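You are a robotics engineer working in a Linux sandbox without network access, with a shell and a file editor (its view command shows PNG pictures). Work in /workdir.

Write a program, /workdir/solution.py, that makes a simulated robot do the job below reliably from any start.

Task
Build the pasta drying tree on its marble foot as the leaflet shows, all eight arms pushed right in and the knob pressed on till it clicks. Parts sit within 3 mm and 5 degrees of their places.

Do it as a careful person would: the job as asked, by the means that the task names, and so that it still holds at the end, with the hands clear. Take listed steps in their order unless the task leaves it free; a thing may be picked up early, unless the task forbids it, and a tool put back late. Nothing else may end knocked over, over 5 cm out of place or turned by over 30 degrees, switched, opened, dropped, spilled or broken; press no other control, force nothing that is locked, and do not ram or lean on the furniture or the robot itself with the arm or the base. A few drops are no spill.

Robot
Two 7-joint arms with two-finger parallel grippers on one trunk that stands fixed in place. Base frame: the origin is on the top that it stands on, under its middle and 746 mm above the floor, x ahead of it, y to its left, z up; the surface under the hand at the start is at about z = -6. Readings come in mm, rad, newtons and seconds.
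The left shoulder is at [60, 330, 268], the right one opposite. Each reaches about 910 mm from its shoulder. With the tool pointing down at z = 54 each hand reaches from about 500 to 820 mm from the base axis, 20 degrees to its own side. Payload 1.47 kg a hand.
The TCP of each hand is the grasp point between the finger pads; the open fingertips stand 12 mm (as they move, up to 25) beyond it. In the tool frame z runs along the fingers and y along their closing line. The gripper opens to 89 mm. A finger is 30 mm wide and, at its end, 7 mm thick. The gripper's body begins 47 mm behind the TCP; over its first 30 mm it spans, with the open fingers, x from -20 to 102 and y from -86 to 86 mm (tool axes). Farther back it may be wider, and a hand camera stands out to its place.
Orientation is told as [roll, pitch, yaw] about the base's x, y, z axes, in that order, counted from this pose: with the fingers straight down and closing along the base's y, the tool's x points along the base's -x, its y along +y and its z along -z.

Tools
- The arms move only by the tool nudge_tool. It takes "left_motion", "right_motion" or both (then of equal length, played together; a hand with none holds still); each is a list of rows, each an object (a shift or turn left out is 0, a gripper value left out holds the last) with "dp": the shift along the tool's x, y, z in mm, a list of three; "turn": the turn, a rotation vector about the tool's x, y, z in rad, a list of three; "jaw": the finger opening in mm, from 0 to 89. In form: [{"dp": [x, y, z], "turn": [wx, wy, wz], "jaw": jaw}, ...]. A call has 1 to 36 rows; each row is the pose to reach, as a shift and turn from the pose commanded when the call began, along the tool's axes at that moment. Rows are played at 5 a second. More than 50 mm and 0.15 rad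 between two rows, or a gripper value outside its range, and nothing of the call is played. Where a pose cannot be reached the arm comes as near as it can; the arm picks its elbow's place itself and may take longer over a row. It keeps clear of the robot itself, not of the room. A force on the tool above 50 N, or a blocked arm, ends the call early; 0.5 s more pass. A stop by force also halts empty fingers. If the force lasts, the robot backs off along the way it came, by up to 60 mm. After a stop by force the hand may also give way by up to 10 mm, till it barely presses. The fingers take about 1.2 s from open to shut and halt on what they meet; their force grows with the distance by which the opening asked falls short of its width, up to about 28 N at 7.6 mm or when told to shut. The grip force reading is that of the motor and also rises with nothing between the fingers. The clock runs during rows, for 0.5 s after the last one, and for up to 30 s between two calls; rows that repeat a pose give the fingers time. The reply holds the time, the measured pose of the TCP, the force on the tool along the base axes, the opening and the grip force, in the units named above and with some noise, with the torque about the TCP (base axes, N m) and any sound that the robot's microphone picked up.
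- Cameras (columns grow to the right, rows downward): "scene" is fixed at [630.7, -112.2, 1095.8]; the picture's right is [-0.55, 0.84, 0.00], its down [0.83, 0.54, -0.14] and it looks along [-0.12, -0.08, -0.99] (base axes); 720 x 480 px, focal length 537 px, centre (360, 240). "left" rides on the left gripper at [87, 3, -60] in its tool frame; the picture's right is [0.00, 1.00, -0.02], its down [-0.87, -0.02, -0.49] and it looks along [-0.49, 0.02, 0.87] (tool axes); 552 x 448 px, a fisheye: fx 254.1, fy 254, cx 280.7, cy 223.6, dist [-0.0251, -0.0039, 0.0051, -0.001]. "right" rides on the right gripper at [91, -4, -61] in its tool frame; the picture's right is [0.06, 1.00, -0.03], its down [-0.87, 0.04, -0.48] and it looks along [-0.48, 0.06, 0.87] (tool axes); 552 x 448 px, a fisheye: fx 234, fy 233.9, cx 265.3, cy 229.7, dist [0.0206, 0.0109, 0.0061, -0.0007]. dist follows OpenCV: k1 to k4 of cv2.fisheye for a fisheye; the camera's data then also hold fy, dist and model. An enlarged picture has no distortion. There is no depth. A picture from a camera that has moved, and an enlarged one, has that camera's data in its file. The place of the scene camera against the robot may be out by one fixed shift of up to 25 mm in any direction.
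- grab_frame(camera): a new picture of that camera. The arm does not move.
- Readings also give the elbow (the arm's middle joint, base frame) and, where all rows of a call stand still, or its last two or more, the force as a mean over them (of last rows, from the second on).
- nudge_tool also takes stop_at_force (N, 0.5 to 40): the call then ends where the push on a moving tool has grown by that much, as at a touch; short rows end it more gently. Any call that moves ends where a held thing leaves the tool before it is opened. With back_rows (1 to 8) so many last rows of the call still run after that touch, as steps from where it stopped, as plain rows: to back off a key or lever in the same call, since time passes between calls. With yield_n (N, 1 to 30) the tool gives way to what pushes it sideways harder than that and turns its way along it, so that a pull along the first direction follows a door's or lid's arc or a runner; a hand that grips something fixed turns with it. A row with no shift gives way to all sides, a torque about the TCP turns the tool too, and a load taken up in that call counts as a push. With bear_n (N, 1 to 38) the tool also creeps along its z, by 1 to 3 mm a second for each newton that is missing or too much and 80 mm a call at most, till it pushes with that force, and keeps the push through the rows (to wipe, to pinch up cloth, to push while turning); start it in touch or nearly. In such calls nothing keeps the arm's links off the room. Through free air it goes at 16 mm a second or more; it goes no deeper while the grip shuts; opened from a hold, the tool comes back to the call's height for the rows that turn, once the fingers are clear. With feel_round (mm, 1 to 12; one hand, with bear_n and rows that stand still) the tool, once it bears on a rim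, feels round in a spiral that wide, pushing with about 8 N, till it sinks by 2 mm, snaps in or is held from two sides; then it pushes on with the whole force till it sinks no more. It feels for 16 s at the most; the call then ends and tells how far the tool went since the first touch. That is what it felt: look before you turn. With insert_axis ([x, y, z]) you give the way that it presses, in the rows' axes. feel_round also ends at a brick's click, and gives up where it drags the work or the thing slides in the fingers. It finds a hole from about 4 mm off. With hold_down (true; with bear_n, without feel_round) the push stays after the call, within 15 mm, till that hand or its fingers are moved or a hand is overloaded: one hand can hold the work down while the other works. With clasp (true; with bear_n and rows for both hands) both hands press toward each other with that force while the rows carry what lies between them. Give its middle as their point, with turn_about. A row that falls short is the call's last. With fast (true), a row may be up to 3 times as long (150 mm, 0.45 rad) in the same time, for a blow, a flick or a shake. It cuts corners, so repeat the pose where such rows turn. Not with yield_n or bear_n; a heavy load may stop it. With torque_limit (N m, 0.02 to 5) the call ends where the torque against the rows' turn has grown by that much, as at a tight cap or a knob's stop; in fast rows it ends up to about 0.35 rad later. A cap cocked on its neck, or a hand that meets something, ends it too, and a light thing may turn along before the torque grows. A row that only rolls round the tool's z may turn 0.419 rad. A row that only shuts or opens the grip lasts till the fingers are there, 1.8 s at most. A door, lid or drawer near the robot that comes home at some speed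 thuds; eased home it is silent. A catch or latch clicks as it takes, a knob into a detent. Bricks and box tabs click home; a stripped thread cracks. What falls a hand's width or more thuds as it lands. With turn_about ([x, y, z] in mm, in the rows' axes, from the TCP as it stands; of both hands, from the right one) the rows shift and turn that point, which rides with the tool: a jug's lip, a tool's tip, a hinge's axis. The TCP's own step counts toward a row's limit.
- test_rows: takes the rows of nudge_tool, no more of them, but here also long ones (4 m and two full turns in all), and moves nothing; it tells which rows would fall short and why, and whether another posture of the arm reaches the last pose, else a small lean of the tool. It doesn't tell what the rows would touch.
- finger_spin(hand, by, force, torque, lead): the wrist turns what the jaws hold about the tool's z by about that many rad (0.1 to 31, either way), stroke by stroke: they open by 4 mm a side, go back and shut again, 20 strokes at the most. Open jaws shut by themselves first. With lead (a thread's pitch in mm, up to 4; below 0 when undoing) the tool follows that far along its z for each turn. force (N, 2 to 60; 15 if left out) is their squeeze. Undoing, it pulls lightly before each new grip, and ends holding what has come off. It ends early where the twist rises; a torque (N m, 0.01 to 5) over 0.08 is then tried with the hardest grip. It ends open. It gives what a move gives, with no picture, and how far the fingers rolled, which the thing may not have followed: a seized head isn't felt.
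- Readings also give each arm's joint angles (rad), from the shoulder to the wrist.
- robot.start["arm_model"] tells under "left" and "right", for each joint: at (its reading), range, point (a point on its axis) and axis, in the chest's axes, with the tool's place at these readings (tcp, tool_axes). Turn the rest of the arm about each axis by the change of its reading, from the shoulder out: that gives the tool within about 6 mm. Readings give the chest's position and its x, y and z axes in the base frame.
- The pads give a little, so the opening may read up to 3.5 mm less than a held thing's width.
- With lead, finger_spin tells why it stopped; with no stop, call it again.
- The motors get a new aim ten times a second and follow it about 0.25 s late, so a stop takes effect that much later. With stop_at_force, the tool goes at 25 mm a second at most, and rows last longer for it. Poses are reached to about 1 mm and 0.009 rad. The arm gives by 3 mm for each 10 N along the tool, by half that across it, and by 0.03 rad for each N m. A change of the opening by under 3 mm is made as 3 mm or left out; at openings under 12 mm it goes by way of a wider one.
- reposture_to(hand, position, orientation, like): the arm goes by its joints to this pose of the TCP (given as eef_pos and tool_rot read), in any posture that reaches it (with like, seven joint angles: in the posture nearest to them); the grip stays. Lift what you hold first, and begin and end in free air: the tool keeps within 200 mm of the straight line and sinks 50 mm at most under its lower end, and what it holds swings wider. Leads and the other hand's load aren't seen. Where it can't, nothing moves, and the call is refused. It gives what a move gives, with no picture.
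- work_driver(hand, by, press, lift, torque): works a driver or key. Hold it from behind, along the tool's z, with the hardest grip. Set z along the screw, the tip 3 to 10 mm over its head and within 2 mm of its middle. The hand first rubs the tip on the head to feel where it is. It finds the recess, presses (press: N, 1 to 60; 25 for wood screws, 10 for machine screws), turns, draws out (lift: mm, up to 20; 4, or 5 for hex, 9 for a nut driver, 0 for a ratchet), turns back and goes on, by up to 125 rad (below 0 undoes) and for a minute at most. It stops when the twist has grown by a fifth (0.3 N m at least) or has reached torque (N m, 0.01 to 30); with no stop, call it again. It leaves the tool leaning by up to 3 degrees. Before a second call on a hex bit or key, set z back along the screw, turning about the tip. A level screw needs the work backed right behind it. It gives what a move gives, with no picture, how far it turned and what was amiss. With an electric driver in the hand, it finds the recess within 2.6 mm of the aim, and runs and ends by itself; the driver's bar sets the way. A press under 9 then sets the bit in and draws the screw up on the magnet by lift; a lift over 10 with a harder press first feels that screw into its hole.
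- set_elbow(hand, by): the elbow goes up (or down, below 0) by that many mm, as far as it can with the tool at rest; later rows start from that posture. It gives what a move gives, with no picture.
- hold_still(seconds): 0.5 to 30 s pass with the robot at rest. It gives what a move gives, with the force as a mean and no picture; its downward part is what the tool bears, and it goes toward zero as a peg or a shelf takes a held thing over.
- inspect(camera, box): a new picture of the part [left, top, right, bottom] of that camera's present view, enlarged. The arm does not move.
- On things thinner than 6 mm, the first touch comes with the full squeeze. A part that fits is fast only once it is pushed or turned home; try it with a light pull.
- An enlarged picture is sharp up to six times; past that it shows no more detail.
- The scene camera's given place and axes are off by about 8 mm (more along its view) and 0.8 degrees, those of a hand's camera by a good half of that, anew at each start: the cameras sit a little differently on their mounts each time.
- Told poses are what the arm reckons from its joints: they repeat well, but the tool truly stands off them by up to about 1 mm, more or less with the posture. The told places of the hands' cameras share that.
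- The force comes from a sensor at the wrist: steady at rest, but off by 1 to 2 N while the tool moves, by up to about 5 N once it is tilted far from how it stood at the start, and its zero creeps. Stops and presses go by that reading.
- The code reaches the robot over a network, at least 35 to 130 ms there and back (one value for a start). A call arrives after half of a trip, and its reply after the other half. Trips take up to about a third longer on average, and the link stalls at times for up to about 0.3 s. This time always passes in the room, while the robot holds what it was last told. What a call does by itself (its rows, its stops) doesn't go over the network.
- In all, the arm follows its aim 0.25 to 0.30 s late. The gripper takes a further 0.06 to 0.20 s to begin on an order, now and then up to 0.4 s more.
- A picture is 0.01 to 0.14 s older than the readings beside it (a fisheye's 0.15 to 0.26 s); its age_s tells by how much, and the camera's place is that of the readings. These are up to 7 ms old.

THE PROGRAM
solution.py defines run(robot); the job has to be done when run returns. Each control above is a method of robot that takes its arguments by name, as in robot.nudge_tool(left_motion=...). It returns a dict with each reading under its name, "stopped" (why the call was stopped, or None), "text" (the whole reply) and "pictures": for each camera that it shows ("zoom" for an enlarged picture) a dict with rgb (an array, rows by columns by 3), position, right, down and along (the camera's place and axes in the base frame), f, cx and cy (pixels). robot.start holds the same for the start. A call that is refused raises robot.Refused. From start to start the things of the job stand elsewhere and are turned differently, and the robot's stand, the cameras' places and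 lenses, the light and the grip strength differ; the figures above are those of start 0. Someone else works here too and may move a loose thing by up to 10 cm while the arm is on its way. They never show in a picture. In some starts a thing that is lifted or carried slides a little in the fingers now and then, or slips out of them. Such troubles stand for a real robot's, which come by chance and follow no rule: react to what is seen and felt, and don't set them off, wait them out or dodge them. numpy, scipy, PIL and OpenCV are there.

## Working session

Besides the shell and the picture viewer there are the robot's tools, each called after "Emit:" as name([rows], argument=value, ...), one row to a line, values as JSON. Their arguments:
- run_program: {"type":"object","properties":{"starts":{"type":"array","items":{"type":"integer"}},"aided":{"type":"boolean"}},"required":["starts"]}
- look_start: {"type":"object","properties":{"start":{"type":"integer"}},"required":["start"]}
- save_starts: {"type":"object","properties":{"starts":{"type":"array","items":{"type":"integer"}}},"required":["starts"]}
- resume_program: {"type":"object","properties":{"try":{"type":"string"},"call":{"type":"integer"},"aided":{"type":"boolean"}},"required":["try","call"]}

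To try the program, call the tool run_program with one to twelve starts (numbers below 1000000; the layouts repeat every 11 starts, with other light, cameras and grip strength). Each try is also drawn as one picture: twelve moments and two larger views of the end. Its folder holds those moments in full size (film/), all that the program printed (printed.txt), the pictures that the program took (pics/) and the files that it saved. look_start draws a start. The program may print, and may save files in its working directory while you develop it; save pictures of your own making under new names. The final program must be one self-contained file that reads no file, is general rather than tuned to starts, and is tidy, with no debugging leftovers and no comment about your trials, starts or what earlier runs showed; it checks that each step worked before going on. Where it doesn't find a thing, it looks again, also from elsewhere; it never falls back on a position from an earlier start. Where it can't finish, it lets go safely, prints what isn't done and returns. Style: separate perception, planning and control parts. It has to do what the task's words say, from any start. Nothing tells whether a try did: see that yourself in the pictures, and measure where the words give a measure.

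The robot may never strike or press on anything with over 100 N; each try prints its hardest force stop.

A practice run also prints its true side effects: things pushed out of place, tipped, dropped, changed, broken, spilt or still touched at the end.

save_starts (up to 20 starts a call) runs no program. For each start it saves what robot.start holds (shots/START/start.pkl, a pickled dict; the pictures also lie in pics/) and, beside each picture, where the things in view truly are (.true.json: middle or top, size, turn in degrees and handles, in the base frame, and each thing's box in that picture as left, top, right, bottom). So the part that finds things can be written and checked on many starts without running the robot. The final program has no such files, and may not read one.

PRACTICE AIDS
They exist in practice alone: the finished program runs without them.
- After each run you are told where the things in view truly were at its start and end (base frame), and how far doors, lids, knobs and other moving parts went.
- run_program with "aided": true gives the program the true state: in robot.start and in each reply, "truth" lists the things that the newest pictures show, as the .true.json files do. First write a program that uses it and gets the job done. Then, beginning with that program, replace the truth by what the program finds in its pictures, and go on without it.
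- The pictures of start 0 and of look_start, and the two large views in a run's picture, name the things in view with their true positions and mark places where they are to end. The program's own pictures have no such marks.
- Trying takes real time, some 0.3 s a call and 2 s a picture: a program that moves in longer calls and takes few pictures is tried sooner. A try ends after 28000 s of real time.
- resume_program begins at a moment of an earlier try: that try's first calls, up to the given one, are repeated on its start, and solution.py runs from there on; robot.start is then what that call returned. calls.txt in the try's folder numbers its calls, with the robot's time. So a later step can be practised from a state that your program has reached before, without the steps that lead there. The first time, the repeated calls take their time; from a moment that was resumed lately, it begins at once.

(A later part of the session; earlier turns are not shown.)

```bash
cd /workdir; cat src/b_perception.py; cat src/c_planning.py
```

```text
# ======================================================================================
# Perception
# ======================================================================================

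SURE = 1.0                  # mark above which a thing seen from afar needs no second look


class View:
    """A picture, its lens and the pose of its camera."""

    def __init__(self, picture, camera, tool=None):
        self.picture, self.camera, self.tool = picture, camera, tool
        self.focal = np.array([picture["f"], picture.get("fy", picture["f"])], float)
        self.centre = np.array([picture["cx"], picture["cy"]], float)
        self.size = np.array(picture["rgb"].shape[1::-1])

    def within(self, frame):
        """The same view with its camera's pose told in another frame."""
        return View(self.picture, inverse(frame) @ self.camera, inverse(frame) @ self.tool)

    def project(self, points):
        seen = (points - origin(self.camera)) @ self.camera[:3, :3]
        if self.picture.get("model") != "fisheye":
            return seen[..., :2] / np.maximum(seen[..., 2:], 1e-3) * self.focal + self.centre
        off = np.linalg.norm(seen[..., :2], axis=-1, keepdims=True) + 1e-9
        angle = np.arctan2(off, seen[..., 2:])
        bent = angle * np.polyval([*self.picture["dist"][::-1], 1], angle ** 2)
        return seen[..., :2] * bent / off * self.focal + self.centre


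class Sight:
    def __init__(self, world, pictures, tools):
        self.world = world
        self.lenses = {hand: pictures[hand] for hand in tools}
        self.mounts = {}
        for hand, tool in tools.items():
            axes = np.column_stack([pictures[hand][key] for key in ("right", "down", "along")])
            self.mounts[hand] = inverse(tool) @ pose(pictures[hand]["position"], Rotation.from_matrix(axes).as_rotvec())

    def view(self, hand, tool, picture):
        return View(picture, tool @ self.mounts[hand], tool)

    def box(self, hand, tool, points):
        """The part of a hand camera's picture that shows the points."""
        view = self.view(hand, tool, self.lenses[hand])
        pixels = view.project(points)
        low = np.clip(pixels.min(0), 0, view.size - 40)
        return [int(edge) for edge in (*low, *np.clip(pixels.max(0), low + 40, view.size))]

    def bounds(self, kind, part, margin, held=False):
        """Points round a part, or round its leading end if it is held."""
        radius, low, high = {"foot": (FOOT_RADIUS, 0, 0), "socket": (FOOT_HOLE, 0, 0),
                             "post": (POST_WIDTH / 2, -90, -35 if held else 90), "head": (DISC_RADIUS, 35, 55),
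                             "dowel": (DOWEL_RADIUS, -80, -10 if held else 80),
                             "knob": (KNOB_RADIUS, 0, KNOB_HEIGHT)}[kind]
        s, flat = self.world.scale, kind in ("foot", "socket", "head")
        return apply(part, [heading(k * np.pi / 4) * (radius * s + margin) + UP * (z * s + side * margin * (not flat))
                            for k in range(8) for side, z in ((-1, low), (1, high))])

# ======================================================================================
# Planning
# ======================================================================================

# Balls that cover the right arm as it points straight up: link, x and y from its base axis, z, radius.
# The left arm is its mirror image.
ARM_BALLS = np.array([
    (0, 0, 0, 30, 60), (0, 0, 0, 100, 52), (1, 0, 0, 160, 52), (1, 0, -14, 215, 54),
    (1, 0, -26, 268, 58), (2, 0, 70, 268, 58), (2, 0, 80, 335, 44), (2, 0, 50, 385, 46),
    (2, 0, 10, 425, 48), (2, 0, 0, 470, 48), (3, 15, 0, 515, 48), (3, 52, 0, 561, 50),
    (4, 52, -72, 561, 48), (4, 20, -68, 610, 42), (4, -10, -38, 660, 44), (4, -25, -5, 705, 44),
    (5, -25, 0, 750, 44), (5, -25, 30, 795, 42), (5, -25, 68, 845, 32), (5, -25, 58, 903, 44),
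    (6, -25, 0, 903, 48), (6, -65, 0, 908, 42), (6, -101, 0, 908, 44), (6, -101, 0, 950, 42),
    (7, -101, 0, 995, 42)], float)
COLUMN_BALLS, UPPER_ARM_BALLS, WRIST_BALL = 5, 10, 19
# The robot's camera mast, as rods: one end, the other end, radius.
MAST = np.array([(-4, 0, 112, -46, 0, 256, 24), (-46, 0, 256, -89, 0, 447, 26), (-89, 0, 447, -90, 0, 700, 28),
                 (-80, 0, 740, -80, 0, 800, 70), (0, 0, 0, 0, 0, 55, 53), (-100, 12, 106, 63, 12, 106, 18),
                 (-100, -12, 106, 63, -12, 106, 18)], float)
FINGERTIP = 24.5            # beyond the TCP, with the fingers nearly shut
CLUTTER = 28.0              # height of the things that lie about on the table
HEADROOM = 290.0            # above this, things that stand beside the work are out of the way
MARGIN, AMPLE = 10.0, 40.0  # least clearance, and one beyond which more is of no use
EASY = 118.0                # a mark that is good enough where both hands work side by side
ALIKE = 0.35                # postures that differ by less need no planned way between them
SWINGS = (0.0, 0.6, -0.6, 1.2, -1.2)
OTHER = {"left": "right", "right": "left"}
OPENING = {"post": 55.0, "head": 50.0, "dowel": 21.0, "knob": 50.0}     # of the jaws, to take a part
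# Grips on a dowel, by whether it lies raised and whether the usual ones won't do: how far out from
# its middle, lean (below 0: the camera is on the side of its tip) and roll in degrees, cost.
DOWEL_GRIPS = {
    (True, False): [(18, 20, 0, 0), (30, 20, 0, 4), (18, 27, 0, 5), (6, 27, 0, 8)],
    (True, True): [(30, 13, 0, 8), (-6, 32, 0, 14), (18, 18, 10, 12), (18, 18, -10, 12), (66, 10, 0, 18),
                   (14, 20, 18, 20), (14, 20, -18, 20), (10, 21, 26, 28), (10, 21, -26, 28), (30, -35, 0, 20)],
    (False, False): [(45, 6, 0, 0)],
    (False, True): [(55, 0, 0, 8), (30, 13, 0, 10), (68, -16, 0, 16)]}


class ArmModel:
    """Kinematics and shape of one arm. Postures come in rows of seven joint angles."""

    def __init__(self, start, hand, camera):
        model = start["arm_model"][hand]
        chest = np.eye(4)
        chest[:3, :3], chest[:3, 3] = np.array(start["chest axes"]).T, start["chest position"]
        self.at = np.array(model["at"], float)
        self.low, self.high = np.array(model["range"], float).T
        self.points = apply(chest, model["point"])
        self.axes = unit(np.array(model["axis"], float)) @ chest[:3, :3].T
        self.twists = np.zeros((7, 4, 4))
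        for twist, point, direction in zip(self.twists, self.points, self.axes):
            twist[:3, :3] = np.cross(np.eye(3), direction)
            twist[:3, 3] = np.cross(point, direction)
        self.tool_at = chest @ pose(model["tcp"], Rotation.from_matrix(np.array(model["tool_axes"]).T).as_rotvec())
        self.base = self.points[0] * [1, 1, 0]
        self.sense = np.sign(self.axes[0, 2])
        self.camera = camera
        upright = self.links(np.zeros((1, 7)))[0]
        self.tool_upright = upright[7] @ self.tool_at
        self.ball_links = ARM_BALLS[:, 0].astype(int)
        places = self.base + ARM_BALLS[:, 1:4] * [1, self.sense, 1]
        self.ball_places = np.array([np.r_[apply(inverse(upright[link]), place), 1]
                                     for link, place in zip(self.ball_links, places)])

    def links(self, Q):
        change = (Q - self.at)[:, :, None, None]
        steps = np.eye(4) + np.sin(change) * self.twists + (1 - np.cos(change)) * (self.twists @ self.twists)
        frames = [np.broadcast_to(np.eye(4), (len(Q), 4, 4))]
        for k in range(7):
            frames.append(frames[-1] @ steps[:, k])
        return np.stack(frames, 1)

    def tool(self, Q):
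        return self.links(Q)[:, 7] @ self.tool_at

    def follow(self, goals, Q, keep_swing=False, rounds=14):
        """The postures in which the arm ends if it goes to the goals by the least joint motion,
        and whether it gets there."""
        Q = np.array(Q, float)
        for _ in range(rounds):
            links = self.links(Q)
            tool = links[:, 7] @ self.tool_at
            twist = np.cross(tool[:, :3, :3], goals[:, :3, :3], axis=1).sum(2) / 2
            error = np.hstack([(origin(goals) - origin(tool)) / 300, twist])
            if np.abs(error).max() < 1e-4:
                break
            axes = np.einsum("nkij,kj->nki", links[:, :7, :3, :3], self.axes)
            points = np.einsum("nkij,kj->nki", links[:, :7, :3, :3], self.points) + origin(links[:, :7])
            rates = np.concatenate([np.cross(axes, origin(tool)[:, None] - points) / 300, axes], 2)
            if keep_swing:
                rates[:, 2] = 0
            gram = rates.transpose(0, 2, 1) @ rates + 1e-3 * np.eye(6)
            step = (rates @ np.linalg.solve(gram, error[..., None]))[..., 0]
            Q += step / np.maximum(1, np.abs(step).max(1, keepdims=True) / 0.4)
        facing = np.einsum("nij,nij->n", tool[:, :3, :3], goals[:, :3, :3]) > 2.9
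        return Q, facing & (np.abs(error).max(1) < 2e-3)

    def solve(self, goals, swing):
        """Elbow-up postures for the goals, with the upper arm rolled by swing."""
        wrist = origin(goals) - 247 * axis(goals) - self.points[1]
        out = np.maximum(np.hypot(wrist[:, 0], wrist[:, 1]) - 76, 40)
        span = np.clip(np.hypot(out, wrist[:, 2]), 150, 635)
        upper, lower = 298.0, 351.0
        Q = np.zeros((len(goals), 7))
        Q[:, 1] = (np.arctan2(out, wrist[:, 2]) - 0.18
                   - np.arccos((upper ** 2 + span ** 2 - lower ** 2) / (2 * upper * span)))
        Q[:, 3] = 0.40 + np.arccos((span ** 2 - upper ** 2 - lower ** 2) / (2 * upper * lower))
        Q[:, 0], Q[:, 2] = self.sense * (bearing(wrist) - 0.8 * swing), self.sense * swing
        rest = (np.linalg.inv(self.links(Q)[:, 7] @ self.tool_at @ inverse(self.tool_upright))
                @ goals @ inverse(self.tool_upright))
        Q[:, 4] = self.sense * np.arctan2(rest[:, 1, 2], rest[:, 0, 2])
        Q[:, 5] = np.arccos(np.clip(rest[:, 2, 2], -1, 1))
        Q[:, 6] = self.sense * np.arctan2(rest[:, 2, 1], -rest[:, 2, 0])
        Q, reached = self.follow(goals, Q, keep_swing=True)
        Q[:, ::2] = wrap(Q[:, ::2])
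        return Q, reached

    def freedom(self, Q):
        """How far the joints are from their stops, a stretched elbow and a straight wrist."""
        stops = np.minimum(Q - self.low, self.high - Q).min(1)
        return np.minimum(stops, np.minimum(Q[:, 3] - 0.6, np.abs(Q[:, 5]) - 0.1))

    def balls(self, Q, jaw, load=(), fingers=True):
        """Centres (for each posture) and radii of balls that cover the arm, the hand and its load."""
        body = origin(self.camera) - 22 * axis(self.camera)
        hand = [(-37, 0, -92, 20), (-37, 0, -110, 20), (*body, 26), (62, 0, -112, 22)]
        for side in (-1, 1):
            hand += [(0, 22 * side, -74, 33), (0, 17 * side, -105, 36), (0, 13 * side, -135, 38),
                     (0, side * (39 + 0.37 * jaw), -42 - 0.28 * jaw, 16), (0, side * (jaw / 2 + 6), -25, 17)]
        if fingers:
            hand += [(0, side * (jaw / 2 + 4), z, 16) for side in (-1, 1) for z in (-5, 12)]
        hand = np.array(hand + list(load), float)
        links = self.links(Q)
        on_arm = np.einsum("nkij,kj->nki", links[:, self.ball_links, :3], self.ball_places)
        tool = links[:, 7] @ self.tool_at
        on_hand = np.einsum("nij,kj->nki", tool[:, :3, :3], hand[:, :3]) + origin(tool)[:, None]
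        return np.concatenate([on_arm, on_hand], 1), np.r_[ARM_BALLS[:, 4], hand[:, 3]]


def rod_gaps(centres, radii, rods):
    """For each posture, the least gap between its balls and the rods."""
    start, along = rods[:, :3], rods[:, 3:6] - rods[:, :3]
    points = centres.reshape(-1, 3)
    length = (along ** 2).sum(1) + 1e-9
    onto = points @ along.T - (start * along).sum(1)
    share = np.clip(onto / length, 0, 1)
    square = (points ** 2).sum(1)[:, None] - 2 * points @ start.T + (start ** 2).sum(1)
    gaps = np.sqrt(np.maximum(square - share * (2 * onto - share * length), 0)) - rods[:, 6]
    return (gaps.min(1).reshape(centres.shape[:2]) - radii).min(1)


def load_balls(kind, held, scale):
    """Balls in the tool's frame that cover a part with the pose `held` in that frame."""
    shape = {"post": [(z, 20) for z in range(-75, 76, 25)], "dowel": [(z, 10) for z in range(-72, 73, 16)],
             "head": [(15, 22), (40, 42)], "knob": [(14, 19)]}[kind]
    return [(*apply(held, UP * z * scale), radius * scale) for z, radius in shape]


@dataclass
class Choice:
    """A way to do something: the hand, its tool poses in turn, the posture for each, and a mark."""
    mark: float
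    hand: str = None
    poses: np.ndarray = None
    postures: np.ndarray = None
    option: object = None


def best(choices):
    return max(choices, key=lambda choice: choice.mark, default=Choice(-np.inf))


def ranked(choices):
    return sorted((choice for choice in choices if choice.mark > 0), key=lambda choice: -choice.mark)


class Planner:
    """Chooses postures and paths that keep clear of the robot, the tree and the room."""

    def __init__(self, world, arms):
        self.world, self.arms = world, arms
        self.random = np.random.default_rng(0)
        self.rest = {}
        for hand, arm in arms.items():
            self.rest[hand] = arm.solve(tool_pose(arm.base + [370, 0.08 * arm.base[1], 370], 0)[None], 0.0)[0][0]

    def obstacles(self, without=None):
        world, s = self.world, self.world.scale
        rods = list(MAST)
        if without != "head":
            rods += [(*world.on_axis(head, 30), *world.on_axis(head, 42), 42 * s) for head in world.loose["head"]]
        if world.post_stands and without != "tree":
            rods.append((*origin(world.foot), *world.on_axis(world.foot, 150), 19 * s))
        if world.head is not None and without != "tree":
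            rods.append((*world.on_axis(world.head, 36), *world.on_axis(world.head, 42), 42 * s))
            for hole in world.filled:
                dowel = world.seat(hole)
                rods.append((*world.on_axis(dowel, -60), *world.on_axis(dowel, 78), 8 * s))
        return np.array(rods)

    def arm_rods(self, hand, posture, jaw=40.0, load=()):
        centres, radii = self.arms[hand].balls(posture[None], jaw, load)
        return np.column_stack([centres[0], centres[0], radii])

    def room_gaps(self, centres, radii):
        """Only the space over and just around the parts counts as free. It widens with height."""
        bases = [(x, 0.92 * arm.base[1]) for arm in self.arms.values() for x in (0, 110)]
        parked = [(430, 0.92 * arm.base[1]) for arm in self.arms.values()]
        height = centres[..., 2] - self.world.table

        def beyond(points):
            faces = ConvexHull(points).equations
            return (centres[..., :2] @ faces[:, :2].T + faces[:, 2]).max(-1) + radii

        low = np.minimum(80 + 0.45 * height, 185) - beyond(bases + self.world.outline)
        high = np.minimum(185 - beyond(bases + parked + self.world.outline), height - radii - HEADROOM + MARGIN)
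        return np.maximum(low, high).min(1)

    def clearance(self, hand, Q, rods, jaw, load=(), fingers=True):
< truncated lines 280-378 >
... 1.7]
            if len(choices) >= 12:
                break
        tour = choices[:1]
        while 0 < len(tour) < min(5, len(choices)):
            tour.append(max(choices, key=lambda choice: min(
                np.linalg.norm(turn_of(inverse(choice.poses[0]) @ other.poses[0]) * [1, 1, 0.6]) for other in tour)))
        return sorted(tour, key=lambda choice: choice.postures[0, 6])

    def step_aside(self, hand, posture, jaw):
        """A free step across a hand's view, in the tool's frame, for a second look; None if there is none."""
        planner, arm = self.planner, self.planner.arms[hand]
        steps = np.array([pose([0, side, -back]) for side in (55, -55, 35, -35) for back in (0, 25)])
        Q, reached = arm.follow(arm.tool(posture[None]) @ steps, np.tile(posture, (len(steps), 1)))
        rods = np.vstack([planner.obstacles(), planner.arm_rods(OTHER[hand], planner.rest[OTHER[hand]])])
        room = np.minimum(planner.clearance(hand, Q, rods, jaw), 130 * arm.freedom(Q))
        room = np.where(reached, np.minimum(room, 2 * MARGIN), 0)
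        return steps[room.argmax()] if room.max() > MARGIN else None

    def site(self):
        """The place nearest to the foot at which the tree's arms clear the robot all round."""
        world, s = self.world, self.world.scale
        here = origin(world.foot)
        shifts = np.array([r * heading(a) for r in range(0, 200, 6) for a in np.arange(36) * 10 * DEG])
        places = (here + shifts)[:, :2]
        crown = (DISC_RADIUS + DOWEL_LENGTH - HOLE_DEPTH) * s
        lack = np.maximum(0, crown + 55 - np.linalg.norm(places - MAST[0, 3:5] * 0.75, axis=1))
        for arm in self.planner.arms.values():
            reach = np.linalg.norm(places - arm.base[:2], axis=1)
            lack += np.maximum(0, crown + 100 - reach) + np.maximum(0, reach - 640)
        things = [(world.on_axis(part, z)[:2], radius) for kind, radius, heights in
                  (("head", 45, [0]), ("knob", 20, [0]), ("dowel", 35, [-65, 0, 65]))
                  for part in world.loose[kind] for z in heights]
        for place, radius in things:
            least = min(FOOT_RADIUS * s + radius + 8, np.linalg.norm(here[:2] - place))
            for share in (0.5, 1.0):
                lack += 5 * np.maximum(0, least - np.linalg.norm((here + share * shifts)[:, :2] - place, axis=1))
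        return shifted(world.foot, shifts[np.argmin(3 * lack + np.linalg.norm(shifts, axis=1))])

    def stand(self):
        """The foot's pose at the site, turned so that the first dowel has a hole within easy reach."""
        world, site = self.world, self.site()
        grasp, _, taken = self.grasps("dowel", pose_along(UP * (world.table + REST_HEIGHT), X))[0]
        with world.supposing(head=site @ pose(UP * (POST_LENGTH - 2 * TENON_LENGTH) * world.scale)):
            marks = np.array([[self.fitting(hand, hole, inverse(grasp) @ taken)[0].mark
                               for hole in (np.arange(24) + 0.5) / 3] for hand in OTHER])
        marks = np.clip(np.minimum(marks, np.roll(marks, 1, 1)).max(0), 0, EASY).reshape(4, 6).max(0)
        steps = max(range(-3, 3), key=lambda k: marks[k] - 2 * abs(k))
        return site @ pose(turn=UP * steps * 15 * DEG)

    def grasps(self, kind, part, unusual=False):
        """Tool poses that hold a loose part, each with a cost and the part's pose as it is taken."""
        world = self.world

        def at(point, azimuth, lean, lowest, roll=0.0):
            tool = tool_pose(point, azimuth, lean, roll)
            below = FINGERTIP * abs(tool[2, 2]) + 15 * abs(tool[2, 0]) + (OPENING[kind] / 2 + 7) * abs(tool[2, 1])
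            return backed(tool, (lowest + below - point[2]) / abs(tool[2, 2]))

        if kind == "head":
            lowest = world.on_axis(part, DISC_TOP)[2] + 1.5
            return [(at(world.on_axis(part, 60), azimuth * DEG, lean * DEG, lowest), 2 * abs(lean), part)
                    for azimuth in range(0, 360, 30) for lean in ((10, -10, 18, -18) if unusual else (0,))]
        if kind == "knob":
            return [(at(world.on_axis(part, 12), azimuth * DEG, lean * DEG, part[2, 3] + 4), 0.4 * abs(lean), part)
                    for azimuth in range(0, 360, 30) for lean in ((20, -20, 35, -35, -50) if unusual else (0,))]
        found = []
        for end in (1, -1):
            taken = pose_along(origin(part), end * axis(part))
            azimuth = bearing(axis(taken))
            if kind == "post":
                found += [(at(world.on_axis(taken, 12), azimuth + np.pi, -lean * DEG, origin(part)[2] - 10),
                           abs(lean - 45), taken) for lean in ((55, 35) if unusual else (45,))]
                continue
            raised = origin(part)[2] - world.table > 9
            for along, lean, roll, cost in DOWEL_GRIPS[raised, unusual]:
                point = world.on_axis(taken, along)
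                wanted = point[2] - 9.5 - 0.25 * abs(roll)
                lowest = max(wanted, world.table + 1)
                flip = -1 if lean < 0 else 1
                grasp = at(point, bearing(flip * axis(taken)), lean * DEG - flip * np.arcsin(axis(taken)[2]),
                           lowest, roll * DEG)
                rails = np.abs(apply(inverse(tool_pose(point, azimuth)), world.rails))
                cost += 2 * (lowest - wanted) * raised + 30 * np.any(rails[:, :2].max(1) < 20)
                found.append((grasp, cost, taken @ pose(turn=UP * flip * roll * DEG)))
        return found

    @staticmethod
    def approach(kind, grasp):
        """Tool poses to look at a part, to stand over it and to grip it."""
        over = shifted(grasp, UP * 24) if kind == "dowel" else backed(shifted(grasp, UP * 10), 28)
        return [backed(over, 60), over, grasp]

    def takings(self, kind, part, hands):
        """Ways to take a part, the best first. The option of each is the part's pose in the hand."""
        choices = []
        for unusual in (False, True):
            options = [(self.approach(kind, grasp), cost, inverse(grasp) @ taken)
                       for grasp, cost, taken in self.grasps(kind, part, unusual)]
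            choices += [choice for hand in hands
                        for choice in self.planner.rate(hand, options, OPENING[kind], without=kind)]
            if best(choices).mark > 122:
                break
        return ranked(choices)

    def mounting(self, hand, kind, held):
        """The way to bring the post, head or knob down onto its place: over it, home, and what may follow."""
        world, s = self.world, self.world.scale
        grip = inverse(held)
        options = []
        if kind == "post":
            for k in range(4):
                home = world.foot @ pose(UP * (POST_LENGTH / 2 - TENON_LENGTH) * s, UP * k * np.pi / 2) @ grip
                moved = world.stand @ inverse(world.foot) @ home
                options.append(([shifted(home, UP * 60), home, moved, backed(moved, 70)], 0, None))
        elif kind == "head":
            top = world.foot @ pose(UP * (POST_LENGTH - 2 * TENON_LENGTH) * s)
            for k, other in itertools.product(range(8), (np.pi / 4, -np.pi / 4)):
                home = top @ pose(turn=UP * k * np.pi / 4) @ grip
                options.append(([shifted(home, UP * 60), home, turned(home, origin(top), other)], 0, other))
        else:
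            for k in range(12):
                home = pose(world.on_axis(world.head, NECK_TOP), UP * k * np.pi / 6) @ grip
                options.append(([shifted(home, UP * 50), home], 0, None))
        return best(self.planner.rate(hand, options, OPENING[kind], without="tree"))

    def taking(self, kind, part, hands=tuple(OTHER), like=None):
        """The best way to take a part from which it can also be put in its place. One that is like an
        earlier choice has the edge."""
        def mark(choice):
            alike = like and like.hand == choice.hand and np.abs(like.postures[0] - choice.postures[0]).max() < ALIKE
            return choice.mark + 12 * bool(alike)

        choices = sorted(self.takings(kind, part, hands), key=mark, reverse=True)[:12]
        for least in (112, 0):
            for choice in choices:
                if kind == "dowel":
                    sequel = best(self.fitting(choice.hand, hole, choice.option)[0] for hole in self.open_holes())
                else:
                    sequel = self.mounting(choice.hand, kind, choice.option)
                if sequel.mark > least:
                    return choice
        return Choice(-np.inf)

    def knob_is_handy(self, knob):
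        """Whether the knob is still well within reach with arms all round the tree."""
        now = self.taking("knob", knob).mark
        with self.world.supposing(filled=np.arange(0, 8, 0.25)):
            return self.taking("knob", knob).mark >= min(now - 8, 115)

    def putting(self, hand, kind, held):
        """The way to lay a part on a free spot among the others. The option is its pose there."""
        world, s = self.world, self.world.scale
        outline = np.array(world.outline)
        faces = ConvexHull(outline).equations
        spots = np.array(list(itertools.product(*map(np.arange, outline.min(0), outline.max(0), (25, 25)))))
        size = {"post": 95, "head": 45, "dowel": 85, "knob": 20}[kind]
        room = -(spots @ faces[:, :2].T + faces[:, 2]).max(1) + 25
        rods = [(*origin(world.foot), *origin(world.foot), FOOT_RADIUS * s + 10), (0, 0, 0, 0, 0, 0, 110)]
        rods += [(*arm.base, *arm.base, 130) for arm in self.planner.arms.values()]
        rods += [(*world.on_axis(part, -80), *world.on_axis(part, 80), 45) for part in world.seen_dowels]
        rods += [(*origin(part), *origin(part), 60) for other in ("head", "knob") for part in world.loose[other]]
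        points = np.column_stack([spots, np.full(len(spots), world.table)])
        room = np.minimum(room, rod_gaps(points[:, None], np.zeros(1), np.array(rods))) - size
        away = np.linalg.norm(spots - origin(world.foot)[:2], axis=1)
        carry = np.linalg.norm(spots - self.planner.arms[hand].base[:2], axis=1)
        costs = -np.minimum(room, 15) - np.minimum(away, 290) / 4 + np.abs(carry - 420) / 30 + 90
        options = []
        for n in np.argsort(costs)[:12]:
            for azimuth in np.arange(8) * np.pi / 4:
                part = (pose(points[n], UP * azimuth) if kind in ("head", "knob") else
                        pose_along(points[n] + UP * s * (DOWEL_RADIUS if kind == "dowel" else POST_WIDTH / 2),
                                   heading(azimuth)))
                grip = part @ inverse(held)
                options.append(([backed(shifted(grip, UP * 25), 45), grip], min(costs[n], 90), part))
        with world.supposing(filled=np.arange(0, 8, 0.25) if kind == "knob" else world.filled):
            return best(self.planner.rate(hand, options, OPENING[kind]))

    def neck_grip(self, azimuth):
        return tool_pose(self.world.on_axis(self.world.head, DISC_TOP) + UP * (FINGERTIP + 2), azimuth)

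    def push_pose(self, dowel):
        """The tool pose in which the side of the shut fingers touches this dowel's outer end."""
        end = self.world.on_axis(dowel, DOWEL_LENGTH / 2)
        return backed(tool_pose(end + 15 * axis(dowel), bearing(axis(dowel)), -np.arcsin(axis(dowel)[2])), 3)

    def fitting(self, hand, hole, held):
        """Ways for one hand to fit a dowel into a hole and for the other to hold the head by its neck."""
        seat = self.world.seat(hole)
        carried = [seat @ pose(UP * out) @ inverse(held) for out in (70, 10)]
        pushing = [self.push_pose(seat @ pose(UP * out)) for out in (22, 0)]
        grips = [self.neck_grip(bearing(axis(seat)) + side * 85 * DEG) for side in (1, -1)]
        holds = [([shifted(grip, UP * 55), grip], 0, None) for grip in grips]
        pairs = []
        for swing in SWINGS[:3]:
            fit = self.planner.rate(hand, [(carried + pushing, 0, hole)], 21, without="tree", swings=[swing])[0]
            if fit.mark > max([0] + [pair[0].mark for pair in pairs]):
                rods = np.vstack([self.planner.arm_rods(hand, posture, 12) for posture in fit.postures[[0, 1, 3]]])
                hold = best(self.planner.rate(OTHER[hand], holds, 36, rods, without="tree"))
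                fit.mark = min(fit.mark, hold.mark)
                pairs.append((fit, hold))
        return max(pairs, key=lambda pair: pair[0].mark, default=(Choice(-np.inf), None))

    def turning(self, angle):
        """The way to turn the whole tree on the table by one of its arms, held at the root."""
        world = self.world
        options = []
        for hole, side in itertools.product(world.filled, (1, -1)):
            dowel = world.seat(hole)
            grip = backed(tool_pose(world.on_axis(dowel, -22), bearing(side * axis(dowel))), 8)
            path = [turned(grip, origin(world.head), share * angle) for share in np.linspace(0, 1, 4)]
            options.append(([shifted(grip, UP * 50), *path, shifted(path[-1], UP * 50)], 0, hole))
        return best([choice for hand in OTHER if options
                     for choice in self.planner.rate(hand, options, 36, without="tree")])

    def open_holes(self):
        """The holes whose turn it is: first those along the post's faces, then those between."""
        empty = [hole for hole in range(8) if hole not in self.world.filled]
        return [hole for hole in empty if hole % 2 == 0] or empty

    def next_arm(self):
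        """How far to turn the tree first, and which dowel to take then with which hand."""
        world, head = self.world, self.world.head
        dowels = sorted(world.loose["dowel"], key=lambda dowel: np.linalg.norm((origin(dowel) - origin(head))[:2]))
        top, plan, fits = 0, None, {}
        for steps in sorted(range(-9, 10), key=abs):
            angle = steps * 15 * DEG
            ceiling = EASY + 100 + AMPLE - (12 + abs(steps) if steps else 0)
            if ceiling < top + 3 or (steps and self.turning(angle).mark < 0):
                continue
            with world.supposing(head=turned(head, origin(head), angle)):
                for rank, dowel in enumerate(dowels):
                    takings = self.takings("dowel", dowel, OTHER)[:8] if ceiling - 4 * rank > top + 3 else []
                    for taking, hole in itertools.product(takings, self.open_holes()):
                        hand = taking.hand
                        mark = ceiling - 4 * rank + taking.mark - 100 - AMPLE
                        key = (hand, (3 * hole + steps) % 24, *np.round(turn_of(taking.option), 1))
                        if mark > top and key not in fits:
                            fits[key] = min(0, self.fitting(hand, hole, taking.option)[0].mark - EASY)
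                        if mark > top and mark + fits[key] > top:
                            top, plan = mark + fits[key], (angle, hand, dowel)
        if plan is None:
            raise Setback("no dowel can be brought to a hole")
        return plan
```

```bash
cd /workdir; sed -n 218,322p src/c_planning.py
```

```text
        return np.maximum(low, high).min(1)

    def clearance(self, hand, Q, rods, jaw, load=(), fingers=True):
        centres, radii = self.arms[hand].balls(Q, jaw, load, fingers)
        own = np.linalg.norm(centres[:, WRIST_BALL:, None] - centres[:, None, :UPPER_ARM_BALLS], axis=-1)
        own = (own - radii[WRIST_BALL:, None] - radii[:UPPER_ARM_BALLS]).min((1, 2))
        centres, radii = centres[:, COLUMN_BALLS:], radii[COLUMN_BALLS:]
        table = (centres[..., 2] - radii).min(1) - self.world.table - CLUTTER
        return np.min([own, rod_gaps(centres, radii, rods), MARGIN + 15 * table,
                       MARGIN + 2 * (self.room_gaps(centres, radii) - MARGIN)], 0)

    def rate(self, hand, options, jaw, rods=None, without=None, swings=SWINGS, fingers=False):
        """Marks for options, each (tool poses in turn, cost, tag). A mark below 0 rules one out."""
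        arm = self.arms[hand]
        if rods is None:
            rods = self.arm_rods(OTHER[hand], self.rest[OTHER[hand]])
        rods = np.vstack([self.obstacles(without), rods])
        poses = np.repeat(np.array([option[0] for option in options]), len(swings), 0)
        swing = np.tile(swings, len(options))
        postures = np.zeros(poses.shape[:2] + (7,))
        room = np.full(len(poses), AMPLE)
        alive = np.arange(len(poses))
        for k in range(poses.shape[1]):
            Q, reached = (arm.follow(poses[alive, k], postures[alive, k - 1]) if k
                          else arm.solve(poses[:, 0], swing))
            postures[alive, k] = Q
            gap = np.minimum(self.clearance(hand, Q, rods, jaw, fingers=fingers), 130 * arm.freedom(Q))
            room[alive] = np.where(reached, np.minimum(room[alive], gap), -np.inf)
            alive = alive[room[alive] >= MARGIN]
            if not len(alive):
                break
        cost = np.repeat([option[1] for option in options], len(swings)) + 6 * np.abs(swing)
        marks = np.where(room >= MARGIN, 100 + room - cost - np.abs(postures[:, 0, 6]), -np.inf)
        picks = marks.reshape(len(options), -1).argmax(1) + len(swings) * np.arange(len(options))
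        return [Choice(marks[n], hand, poses[n], postures[n], option[2]) for n, option in zip(picks, options)]

    def path(self, hand, start, goal, rods, jaw, load=()):
        """Postures that lead from start to goal, along straight lines in joint space."""
        arm = self.arms[hand]
        rods = np.vstack([self.obstacles(), rods])
        nodes = np.array([start, goal])
        gaps = self.clearance(hand, nodes, rods, jaw, load)
        weights = np.array([1, 1, 0.8, 0.8, 0.5, 0.5, 0.2])

        def passable(a, b, margin):
            count = int(np.abs((nodes[a] - nodes[b]) * weights).sum() / 0.035) + 3
            least = min(margin, gaps[a] - 3, gaps[b] - 3)
            return self.clearance(hand, np.linspace(nodes[a], nodes[b], count), rods, jaw, load).min() >= least

        if passable(0, 1, 2 * MARGIN):
            return [goal]
        for margin, spread in ((2 * MARGIN, 60), (MARGIN, 100), (MARGIN, 160)):
            between = np.clip(self.random.uniform(-0.4, 1.4, (160, 1)), 0, 1)
            seeds = start + between * (goal - start)
            seeds[::3, 6] = self.random.uniform(*sorted([start[6], goal[6]]), len(seeds[::3]))
            tools = arm.tool(seeds)
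            tools[:, :2, 3] += self.random.normal(0, spread, (160, 2)) * self.random.uniform(0, 1, (160, 1))
            tools[:, 2, 3] += (400 - tools[:, 2, 3]) * self.random.uniform(0, 1, 160)
            vias = np.vstack([arm.follow(tools, seeds, rounds=5)[0], self.rest[hand]])
            via_gaps = self.clearance(hand, vias, rods, jaw, load)
            good = (via_gaps > margin + 3) & (arm.freedom(vias) > 0.05)
            nodes, gaps = np.vstack([nodes[:2], vias[good]]), np.r_[gaps[:2], via_gaps[good]]
            lengths = np.linalg.norm((nodes[:, None] - nodes) * weights, axis=-1) + 0.15
            checked = set()
            for _ in range(500):
                before = dijkstra(lengths, indices=0, return_predecessors=True)[1]
                if before[1] < 0:
                    break
                route = [1]
                while route[0]:
                    route.insert(0, before[route[0]])
                for a, b in zip(route, route[1:]):
                    if (a, b) not in checked and not passable(a, b, margin):
                        lengths[a, b] = lengths[b, a] = np.inf
                        break
                    checked.add((a, b))
                else:
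                    return list(nodes[route[1:]])
        raise Setback(f"the {hand} arm has no free way")


class Tactics:
    """The ways to do each step of the job, and the best of them."""

    def __init__(self, world, planner):
        self.world, self.planner = world, planner

    def vantages(self, hand, target, distance, leans=(-30,), rolls=(0,)):
        """Ways to aim a hand's camera at a point, the best first."""
        camera = self.planner.arms[hand].camera
        options = []
        for azimuth, lean, roll in itertools.product(range(0, 360, 30), leans, rolls):
            tool = tool_pose(target, azimuth * DEG, lean * DEG, roll * DEG)
            options.append(([tool @ pose(-apply(camera, UP * distance))], 0, None))
        return ranked(self.planner.rate(hand, options, 70, swings=SWINGS[:3], fingers=True))

    def calibration_tour(self, hand):
        """Looks at the foot with the hand turned in as different ways as the arm easily allows."""
        for distance in (210, 250, 300):
            choices = self.vantages(hand, origin(self.world.foot), distance, (-45, -25, 5), (-22, 0, 22))
            choices = [choice for choice in choices if choice.mark > choices[0].mark - 15
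                       and np.abs(choice.postures[0] - choices[0].postures[0]).max() < 1.7]
            if len(choices) >= 12:
                break
        tour = choices[:1]
```

```bash
cd /workdir; cat src/d_control.py; sed -n 1,250p src/e_job.py
```

```text
# ======================================================================================
# Control
# ======================================================================================

FINGERS_DOWN = np.diag([-1.0, 1.0, -1.0])
HOP = np.array([0.8, 0.8, 0.8, 0.8, 1.2, 1.2, 2.2])     # most that each joint moves in one call


class Rig:
    """The robot's controls. Keeps the last readings and the pose that each hand was last told."""

    def __init__(self, robot):
        self.robot, self.reading = robot, robot.start
        self.offset = {hand: np.zeros(3) for hand in OTHER}     # from where a hand reads to where it is
        self.aim = {hand: self.pose(hand) for hand in OTHER}

    def call(self, control, **arguments):
        try:
            reply = getattr(self.robot, control)(**arguments)
        except self.robot.Refused as refusal:
            raise Setback(f"{control} was refused: {refusal}") from refusal
        if "left_eef_pos" in reply:
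            self.reading = reply
        return reply

    def pose(self, hand):
        out = pose(self.reading[f"{hand}_eef_pos"] + self.offset[hand])
        out[:3, :3] = Rotation.from_euler("xyz", self.reading[f"{hand}_tool_rot"]).as_matrix() @ FINGERS_DOWN
        return out

    def posture(self, hand):
        return np.array(self.reading[f"{hand}_joint angles"], float)

    def opening(self, hand):
        return self.reading[f"{hand}_opening"]

    def force(self, hand):
        return np.array(self.reading.get(f"{hand}_mean force", self.reading[f"{hand}_wrist_force"]), float)

    def moment(self, hand):
        return np.array(self.reading[f"{hand}_moment"], float)

    def heard(self, *sounds):
        return any(sound in self.reading["text"].partition("heard")[2] for sound in sounds)

    def row(self, hand, goal):
        change = inverse(self.aim[hand]) @ goal
        return {"dp": origin(change).tolist(), "turn": turn_of(change).tolist()}

    def move(self, hand, *goals, step=25.0, jaw=None, guard=None, free=True):
        """Takes a hand through the goals in straight lines, by step mm a row, and lets it settle.
        With guard it stops at that force. Tells whether it got there."""
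        rows, last = [], self.aim[hand]
        for goal in goals:
            change = inverse(last) @ goal
            shift, turn = origin(change), turn_of(change)
            count = int(max(np.linalg.norm(shift) / step, np.linalg.norm(turn) / min(0.13, step / 60))) + 1
            count = min(count, 34 // len(goals))
            rows += [self.row(hand, last @ pose(shift * k / count, turn * k / count)) for k in range(1, count + 1)]
            last = goal
        rows += [rows[-1]] * 2
        if jaw is not None:
            rows = [dict(row, jaw=float(jaw)) for row in rows]
        guarded = {"stop_at_force": guard} if guard else {}
        stopped = self.call("nudge_tool", **{f"{hand}_motion": rows}, **guarded)["stopped"]
        self.aim[hand] = last
        short = np.linalg.norm(origin(self.pose(hand)) - origin(last))
        if stopped or (free and short > 1.2):
            self.aim[hand] = self.pose(hand)
        return not stopped and not (free and short > 4)

    def reach(self, hand, *goals, **manner):
        """A move that has to get there."""
        if not self.move(hand, *goals, **manner):
            raise Setback(f"the {hand} hand was held up ({self.reading['stopped']})")

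    def move_both(self, shifts, count=3):
        rows = {f"{hand}_motion": [self.row(hand, shifted(self.aim[hand], shift * min(1, k / count)))
                                   for k in range(1, count + 3)] for hand, shift in shifts.items()}
        stopped = self.call("nudge_tool", **rows)["stopped"]
        for hand, shift in shifts.items():
            self.aim[hand] = self.pose(hand) if stopped else shifted(self.aim[hand], shift)
        return not stopped

    def twist(self, hand, angle, torque):
        """Turns a hand slowly round its fingers' axis till it meets this torque."""
        rows = [{"turn": [0, 0, angle * k / 30]} for k in range(1, 31)]
        self.call("nudge_tool", **{f"{hand}_motion": rows}, torque_limit=torque)
        self.aim[hand] = self.pose(hand)

    def grip(self, hand, jaw):
        self.call("nudge_tool", **{f"{hand}_motion": [{"jaw": float(jaw)}] * 3})
        return self.opening(hand)

    def travel(self, hand, arm, postures, share=1.0):
        """Takes an arm through the postures along straight lines in joint space. Where the robot won't
        go by its joints, the hops get shorter and are at last made by the tool."""
        for goal in postures:
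            start = self.posture(hand)
            hops = int(np.abs((goal - start) / (share * HOP)).max()) + 1
            for posture in np.linspace(start, goal, hops + 1)[1:]:
                tool = arm.tool(posture[None])[0]
                angles = Rotation.from_matrix(tool[:3, :3] @ FINGERS_DOWN).as_euler("xyz")
                try:
                    stopped = self.call("reposture_to", hand=hand, position=origin(tool).tolist(),
                                        orientation=angles.tolist(), like=posture.tolist())["stopped"]
                except Setback:
                    if share == 1:
                        self.travel(hand, arm, [posture], 0.25)
                    else:
                        self.reach(hand, shifted(tool, self.offset[hand]))
                    continue
                self.aim[hand] = self.pose(hand) if stopped else shifted(tool, self.offset[hand])
                if stopped:
                    raise Setback(f"the {hand} arm was stopped ({stopped})")

    def picture(self, hand, box=None):
        if box is None:
            return self.call("grab_frame", camera=hand)["pictures"][hand]
        return self.call("inspect", camera=hand, box=box)["pictures"]["zoom"]


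# ======================================================================================
# The job
# ======================================================================================

WIDTH = {"post": POST_WIDTH, "head": 2 * NECK_RADIUS, "dowel": 2 * DOWEL_RADIUS, "knob": 2 * KNOB_RADIUS}
SURVEY_SPOTS = [(260, 170), (400, -190), (180, -60), (570, -200), (90, 130), (270, 330), (420, 20), (260, -260)]
PECKS = [np.zeros(3)] + [r * heading(a * np.pi / 2) for r in (2.0, 3.8) for a in (0, 2, 1, 3)]  # tries round a hole
SEATING_FORCE = 40.0        # more than a dowel's press fit takes


@dataclass
class Load:
    hand: str
    kind: str
    held: np.ndarray        # the part's pose in the tool's frame


class Job:
    def __init__(self, robot):
        self.rig, self.world = Rig(robot), World()
        self.sight = Sight(self.world, robot.start["pictures"], self.rig.aim)
        self.arms = {hand: ArmModel(robot.start, hand, self.sight.mounts[hand]) for hand in OTHER}
        self.planner = Planner(self.world, self.arms)
        self.tactics = Tactics(self.world, self.planner)
        self.load = None

    # ---- getting about

    def carried(self, hand):
        load = self.load
        return load_balls(load.kind, load.held, self.world.scale) if load and load.hand == hand else ()

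    def go(self, hand, posture):
        rig, other = self.rig, OTHER[hand]
        if np.abs(rig.posture(hand) - posture).max() > 0.02:
            rods = self.planner.arm_rods(other, rig.posture(other), rig.opening(other), self.carried(other))
            route = self.planner.path(hand, rig.posture(hand), posture, rods, rig.opening(hand), self.carried(hand))
            rig.travel(hand, self.arms[hand], route)

    def park(self, hand):
        self.go(hand, self.planner.rest[hand])

    def begin(self, choice, what, jaw=None, alone=True):
        """Brings a hand to the first pose of a choice, with the other hand out of the way."""
        if choice.mark < 0:
            raise Setback(f"no hand can {what}")
        if alone:
            self.park(OTHER[choice.hand])
        self.go(choice.hand, choice.postures[0])
        self.rig.reach(choice.hand, choice.poses[0], jaw=jaw)
        return choice.hand

    def get_ready(self):
        rig = self.rig
        for hand in OTHER:
            rise = max(0, HEADROOM + 50 - rig.pose(hand)[2, 3])
            rig.move(hand, shifted(rig.aim[hand], UP * rise))
        near = {hand: np.linalg.norm(origin(rig.pose(hand)) - self.arms[OTHER[hand]].base) for hand in OTHER}
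        for hand in sorted(OTHER, key=near.get):
            self.park(hand)

    # ---- looking

    def look(self, hand, points=None):
        """A picture from a hand's camera, enlarged so as to just show the points."""
        tool = self.rig.pose(hand)
        box = None if points is None else self.sight.box(hand, tool, points)
        return self.sight.view(hand, tool, self.rig.picture(hand, box))

    def survey(self, wanted, first=None):
        """Looks over the table from one place after another till it has seen so many of each kind."""
        world = self.world
        hands = [hand for hand in OTHER if not self.carried(hand)]
        spots = ([] if first is None else [first[:2]]) + SURVEY_SPOTS
        seen = {kind: [] for kind in wanted}
        for spot in spots:
            choice = best(choice for hand in hands
                          for choice in self.tactics.vantages(hand, np.r_[spot, world.table], 440, (-30, -15)))
            if choice.mark < 0:
                continue
            view = self.look(self.begin(choice, "look", jaw=89))
            hidden = np.vstack([self.planner.obstacles("head")]
                               + [self.planner.arm_rods(hand, self.rig.posture(hand), 89) for hand in OTHER])
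            self.sight.scan(view, hidden, seen)
            if all(sum(mark > SURE for mark, _ in seen[kind]) >= count for kind, count in wanted.items()):
                break
        for kind, count in wanted.items():
            parts = [part for _, part in seen[kind][:count]]
            if not parts:
                raise Setback(f"no {kind} is to be seen")
            if kind == "foot":
                world.foot = parts[0]
            else:
                world.loose[kind] = parts
            world.seen_dowels += [part.copy() for part in parts if kind == "dowel"]
            world.outline += [corner[:2] for part in parts for corner in self.sight.bounds(kind, part, -5)]

    def find_parts(self):
        self.survey({"foot": 1, "post": 1, "head": 1, "knob": 1, "dowel": 8})

    def measure_foot(self):
        """Finds the foot, the table's height, the kit's size and how the cameras sit on the hands."""
        if self.world.foot is None:
            self.survey({"foot": 1})
        views = {hand: [] for hand in OTHER}
        for hand in OTHER:
            for choice in self.tactics.calibration_tour(hand):
                self.begin(choice, "look at the foot")
                views[hand].append(self.look(hand, self.sight.bounds("foot", self.world.foot, 18)))
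        offsets = self.sight.calibrate(views)
        if offsets is None:
            self.world.foot = None
            raise Setback("the looks at the foot don't agree")
        for hand, offset in offsets.items():
            self.rig.offset[hand] = self.rig.offset[hand] + offset
            self.rig.aim[hand] = shifted(self.rig.aim[hand], offset)

    def locate(self, hand, kind, part):
        """A loose part's pose, from where the hand is and from a step aside."""
        rig = self.rig
        here, bounds = rig.aim[hand], self.sight.bounds(kind, part, 18)
        views = []
        aside = self.tactics.step_aside(hand, rig.posture(hand), rig.opening(hand))
        if aside is not None:
            rig.reach(hand, here @ aside)
            views.append(self.look(hand, bounds))
            rig.reach(hand, here)
        views.append(self.look(hand, bounds))
        found = self.sight.fit(kind, part, views, "lying")
        if found is not None and kind == "dowel":
            self.world.rails = self.sight.rails(found, views[-1])
        return found

    # ---- taking and putting

    def take(self, kind, part, hands=tuple(OTHER)):
        """Looks at a loose part from close by, grips it and lifts it."""
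        rig, world = self.rig, self.world
        choice = self.tactics.taking(kind, part, hands)
        for _ in range(3):
            hand = self.begin(choice, f"take the {kind}", jaw=56)
            found = self.locate(hand, kind, part)
            if found is None:
                self.lose(kind, origin(part))
                raise Setback(f"the {kind} is not where it was")
            part[:] = found
            choice = self.tactics.taking(kind, part, hands, like=choice)
            if choice.hand == hand and np.abs(choice.postures[0] - rig.posture(hand)).max() < ALIKE + 0.1:
                break
        else:
            raise Setback(f"no grip on the {kind} holds up to a close look")
        clear, over, grasp = choice.poses
        rig.reach(hand, over, jaw=OPENING[kind])
        idle = rig.force(hand)
        rig.move(hand, grasp, step=3, guard=6, free=False)
        self.ease(hand, idle)
        if rig.pose(hand)[2, 3] - grasp[2, 3] > 4.5:
            raise Setback(f"the fingers met something above the {kind}")
        width = rig.grip(hand, 0)
        if not -4 < width - WIDTH[kind] * world.scale < 2.5:
            raise Setback(f"the fingers shut to {width} mm, which is not the {kind}")
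        held = inverse(rig.pose(hand)) @ grasp @ choice.option
        held = pose(origin(held) * [1, 0, 1], np.cross(axis(held), axis(held) * [1, 0, 1])) @ pose(turn=turn_of(held))
        self.load = Load(hand, kind, held)
        world.loose[kind] = [other for other in world.loose[kind] if other is not part]
        world.rails = np.empty((0, 3))
        rig.reach(hand, shifted(rig.aim[hand], UP * 12), over, clear, step=15)
        self.check_load()

    def ease(self, hand, idle):
        """Lifts a hand that bears on something till it just doesn't."""
        for _ in range(3):
            push = (self.rig.force(hand) - idle)[2]
            if push < 1.2:
                return
            self.rig.move(hand, shifted(self.rig.aim[hand], UP * (0.7 + push / 3)), free=False)

    def lose(self, kind, near):
        self.world.loose[kind] = []
        self.last_seen = near

    def need(self, kind, count=1):
        if not self.world.loose[kind]:
            self.survey({kind: count}, getattr(self, "last_seen", None))

    def check_load(self):
        load = self.load
        if self.rig.opening(load.hand) < WIDTH[load.kind] * self.world.scale - 5:
            self.load = None
            self.lose(load.kind, origin(self.rig.pose(load.hand)))
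            raise Setback(f"the {load.kind} slipped out of the fingers")

    def check_hold(self):
        """Sees with the carrying hand's camera how its load lies in the fingers."""
        self.check_load()
        load, tool = self.load, self.rig.pose(self.load.hand)
        view = self.look(load.hand, self.sight.bounds(load.kind, tool @ load.held, 10, held=True))
        held = self.sight.fit(load.kind, load.held, [view.within(tool)], "held")
        if held is not None:
            load.held = held

    def aim_load(self, goal, at, step=15):
        """Brings the load to a pose, truest at this height on its axis."""
        rig, load = self.rig, self.load
        rig.reach(load.hand, goal @ inverse(load.held), step=step)
        error = self.world.on_axis(goal, at) - self.world.on_axis(rig.pose(load.hand) @ load.held, at)
        if np.linalg.norm(error) > 0.45:
            rig.reach(load.hand, shifted(rig.aim[load.hand], error))

    def lower(self, home, at, depth, force):
        """Lowers the load into or onto its place till it bears; tells how far short of home it is."""
        rig, load = self.rig, self.load
        self.aim_load(shifted(home, UP * (depth + 5)), at)
        rig.move(load.hand, shifted(rig.aim[load.hand], -UP * (depth + 5 + force / 3)), step=2, guard=force, free=False)
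        self.check_load()
        return self.world.on_axis(rig.pose(load.hand) @ load.held, at)[2] - self.world.on_axis(home, at)[2]

    def let_go(self, hand, jaw, *retreat):
        self.rig.grip(hand, jaw)
        if self.carried(hand):
            self.load = None
        self.rig.reach(hand, *retreat)

    def bring(self, kind):
        """Takes the post, head or knob, unless it is in hand, and carries it over its place."""
        if not self.load:
            self.need(kind)
            self.take(kind, self.world.loose[kind][0])
        choice = self.tactics.mounting(self.load.hand, kind, self.load.held)
        home = choice.poses[1] @ self.load.held if choice.mark > 0 else None
        self.begin(choice, f"mount the {kind}")
        return choice, home

    def recover(self):
        """After a setback: empty hands open, and the hands draw back."""
        rig = self.rig
        if self.load:
            try:
                self.check_load()
            except Setback as trouble:
                print(trouble)
        for hand in OTHER:
            if not self.carried(hand) and rig.opening(hand) < 45:
                rig.grip(hand, max(21, rig.opening(hand) + 10 * (rig.reading[f"{hand}_grasp_force"] > 8)))
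            if rig.pose(hand)[2, 3] < HEADROOM:
                rig.move(hand, backed(shifted(rig.aim[hand], UP * 25), 35), step=10)

    # ---- the steps
```

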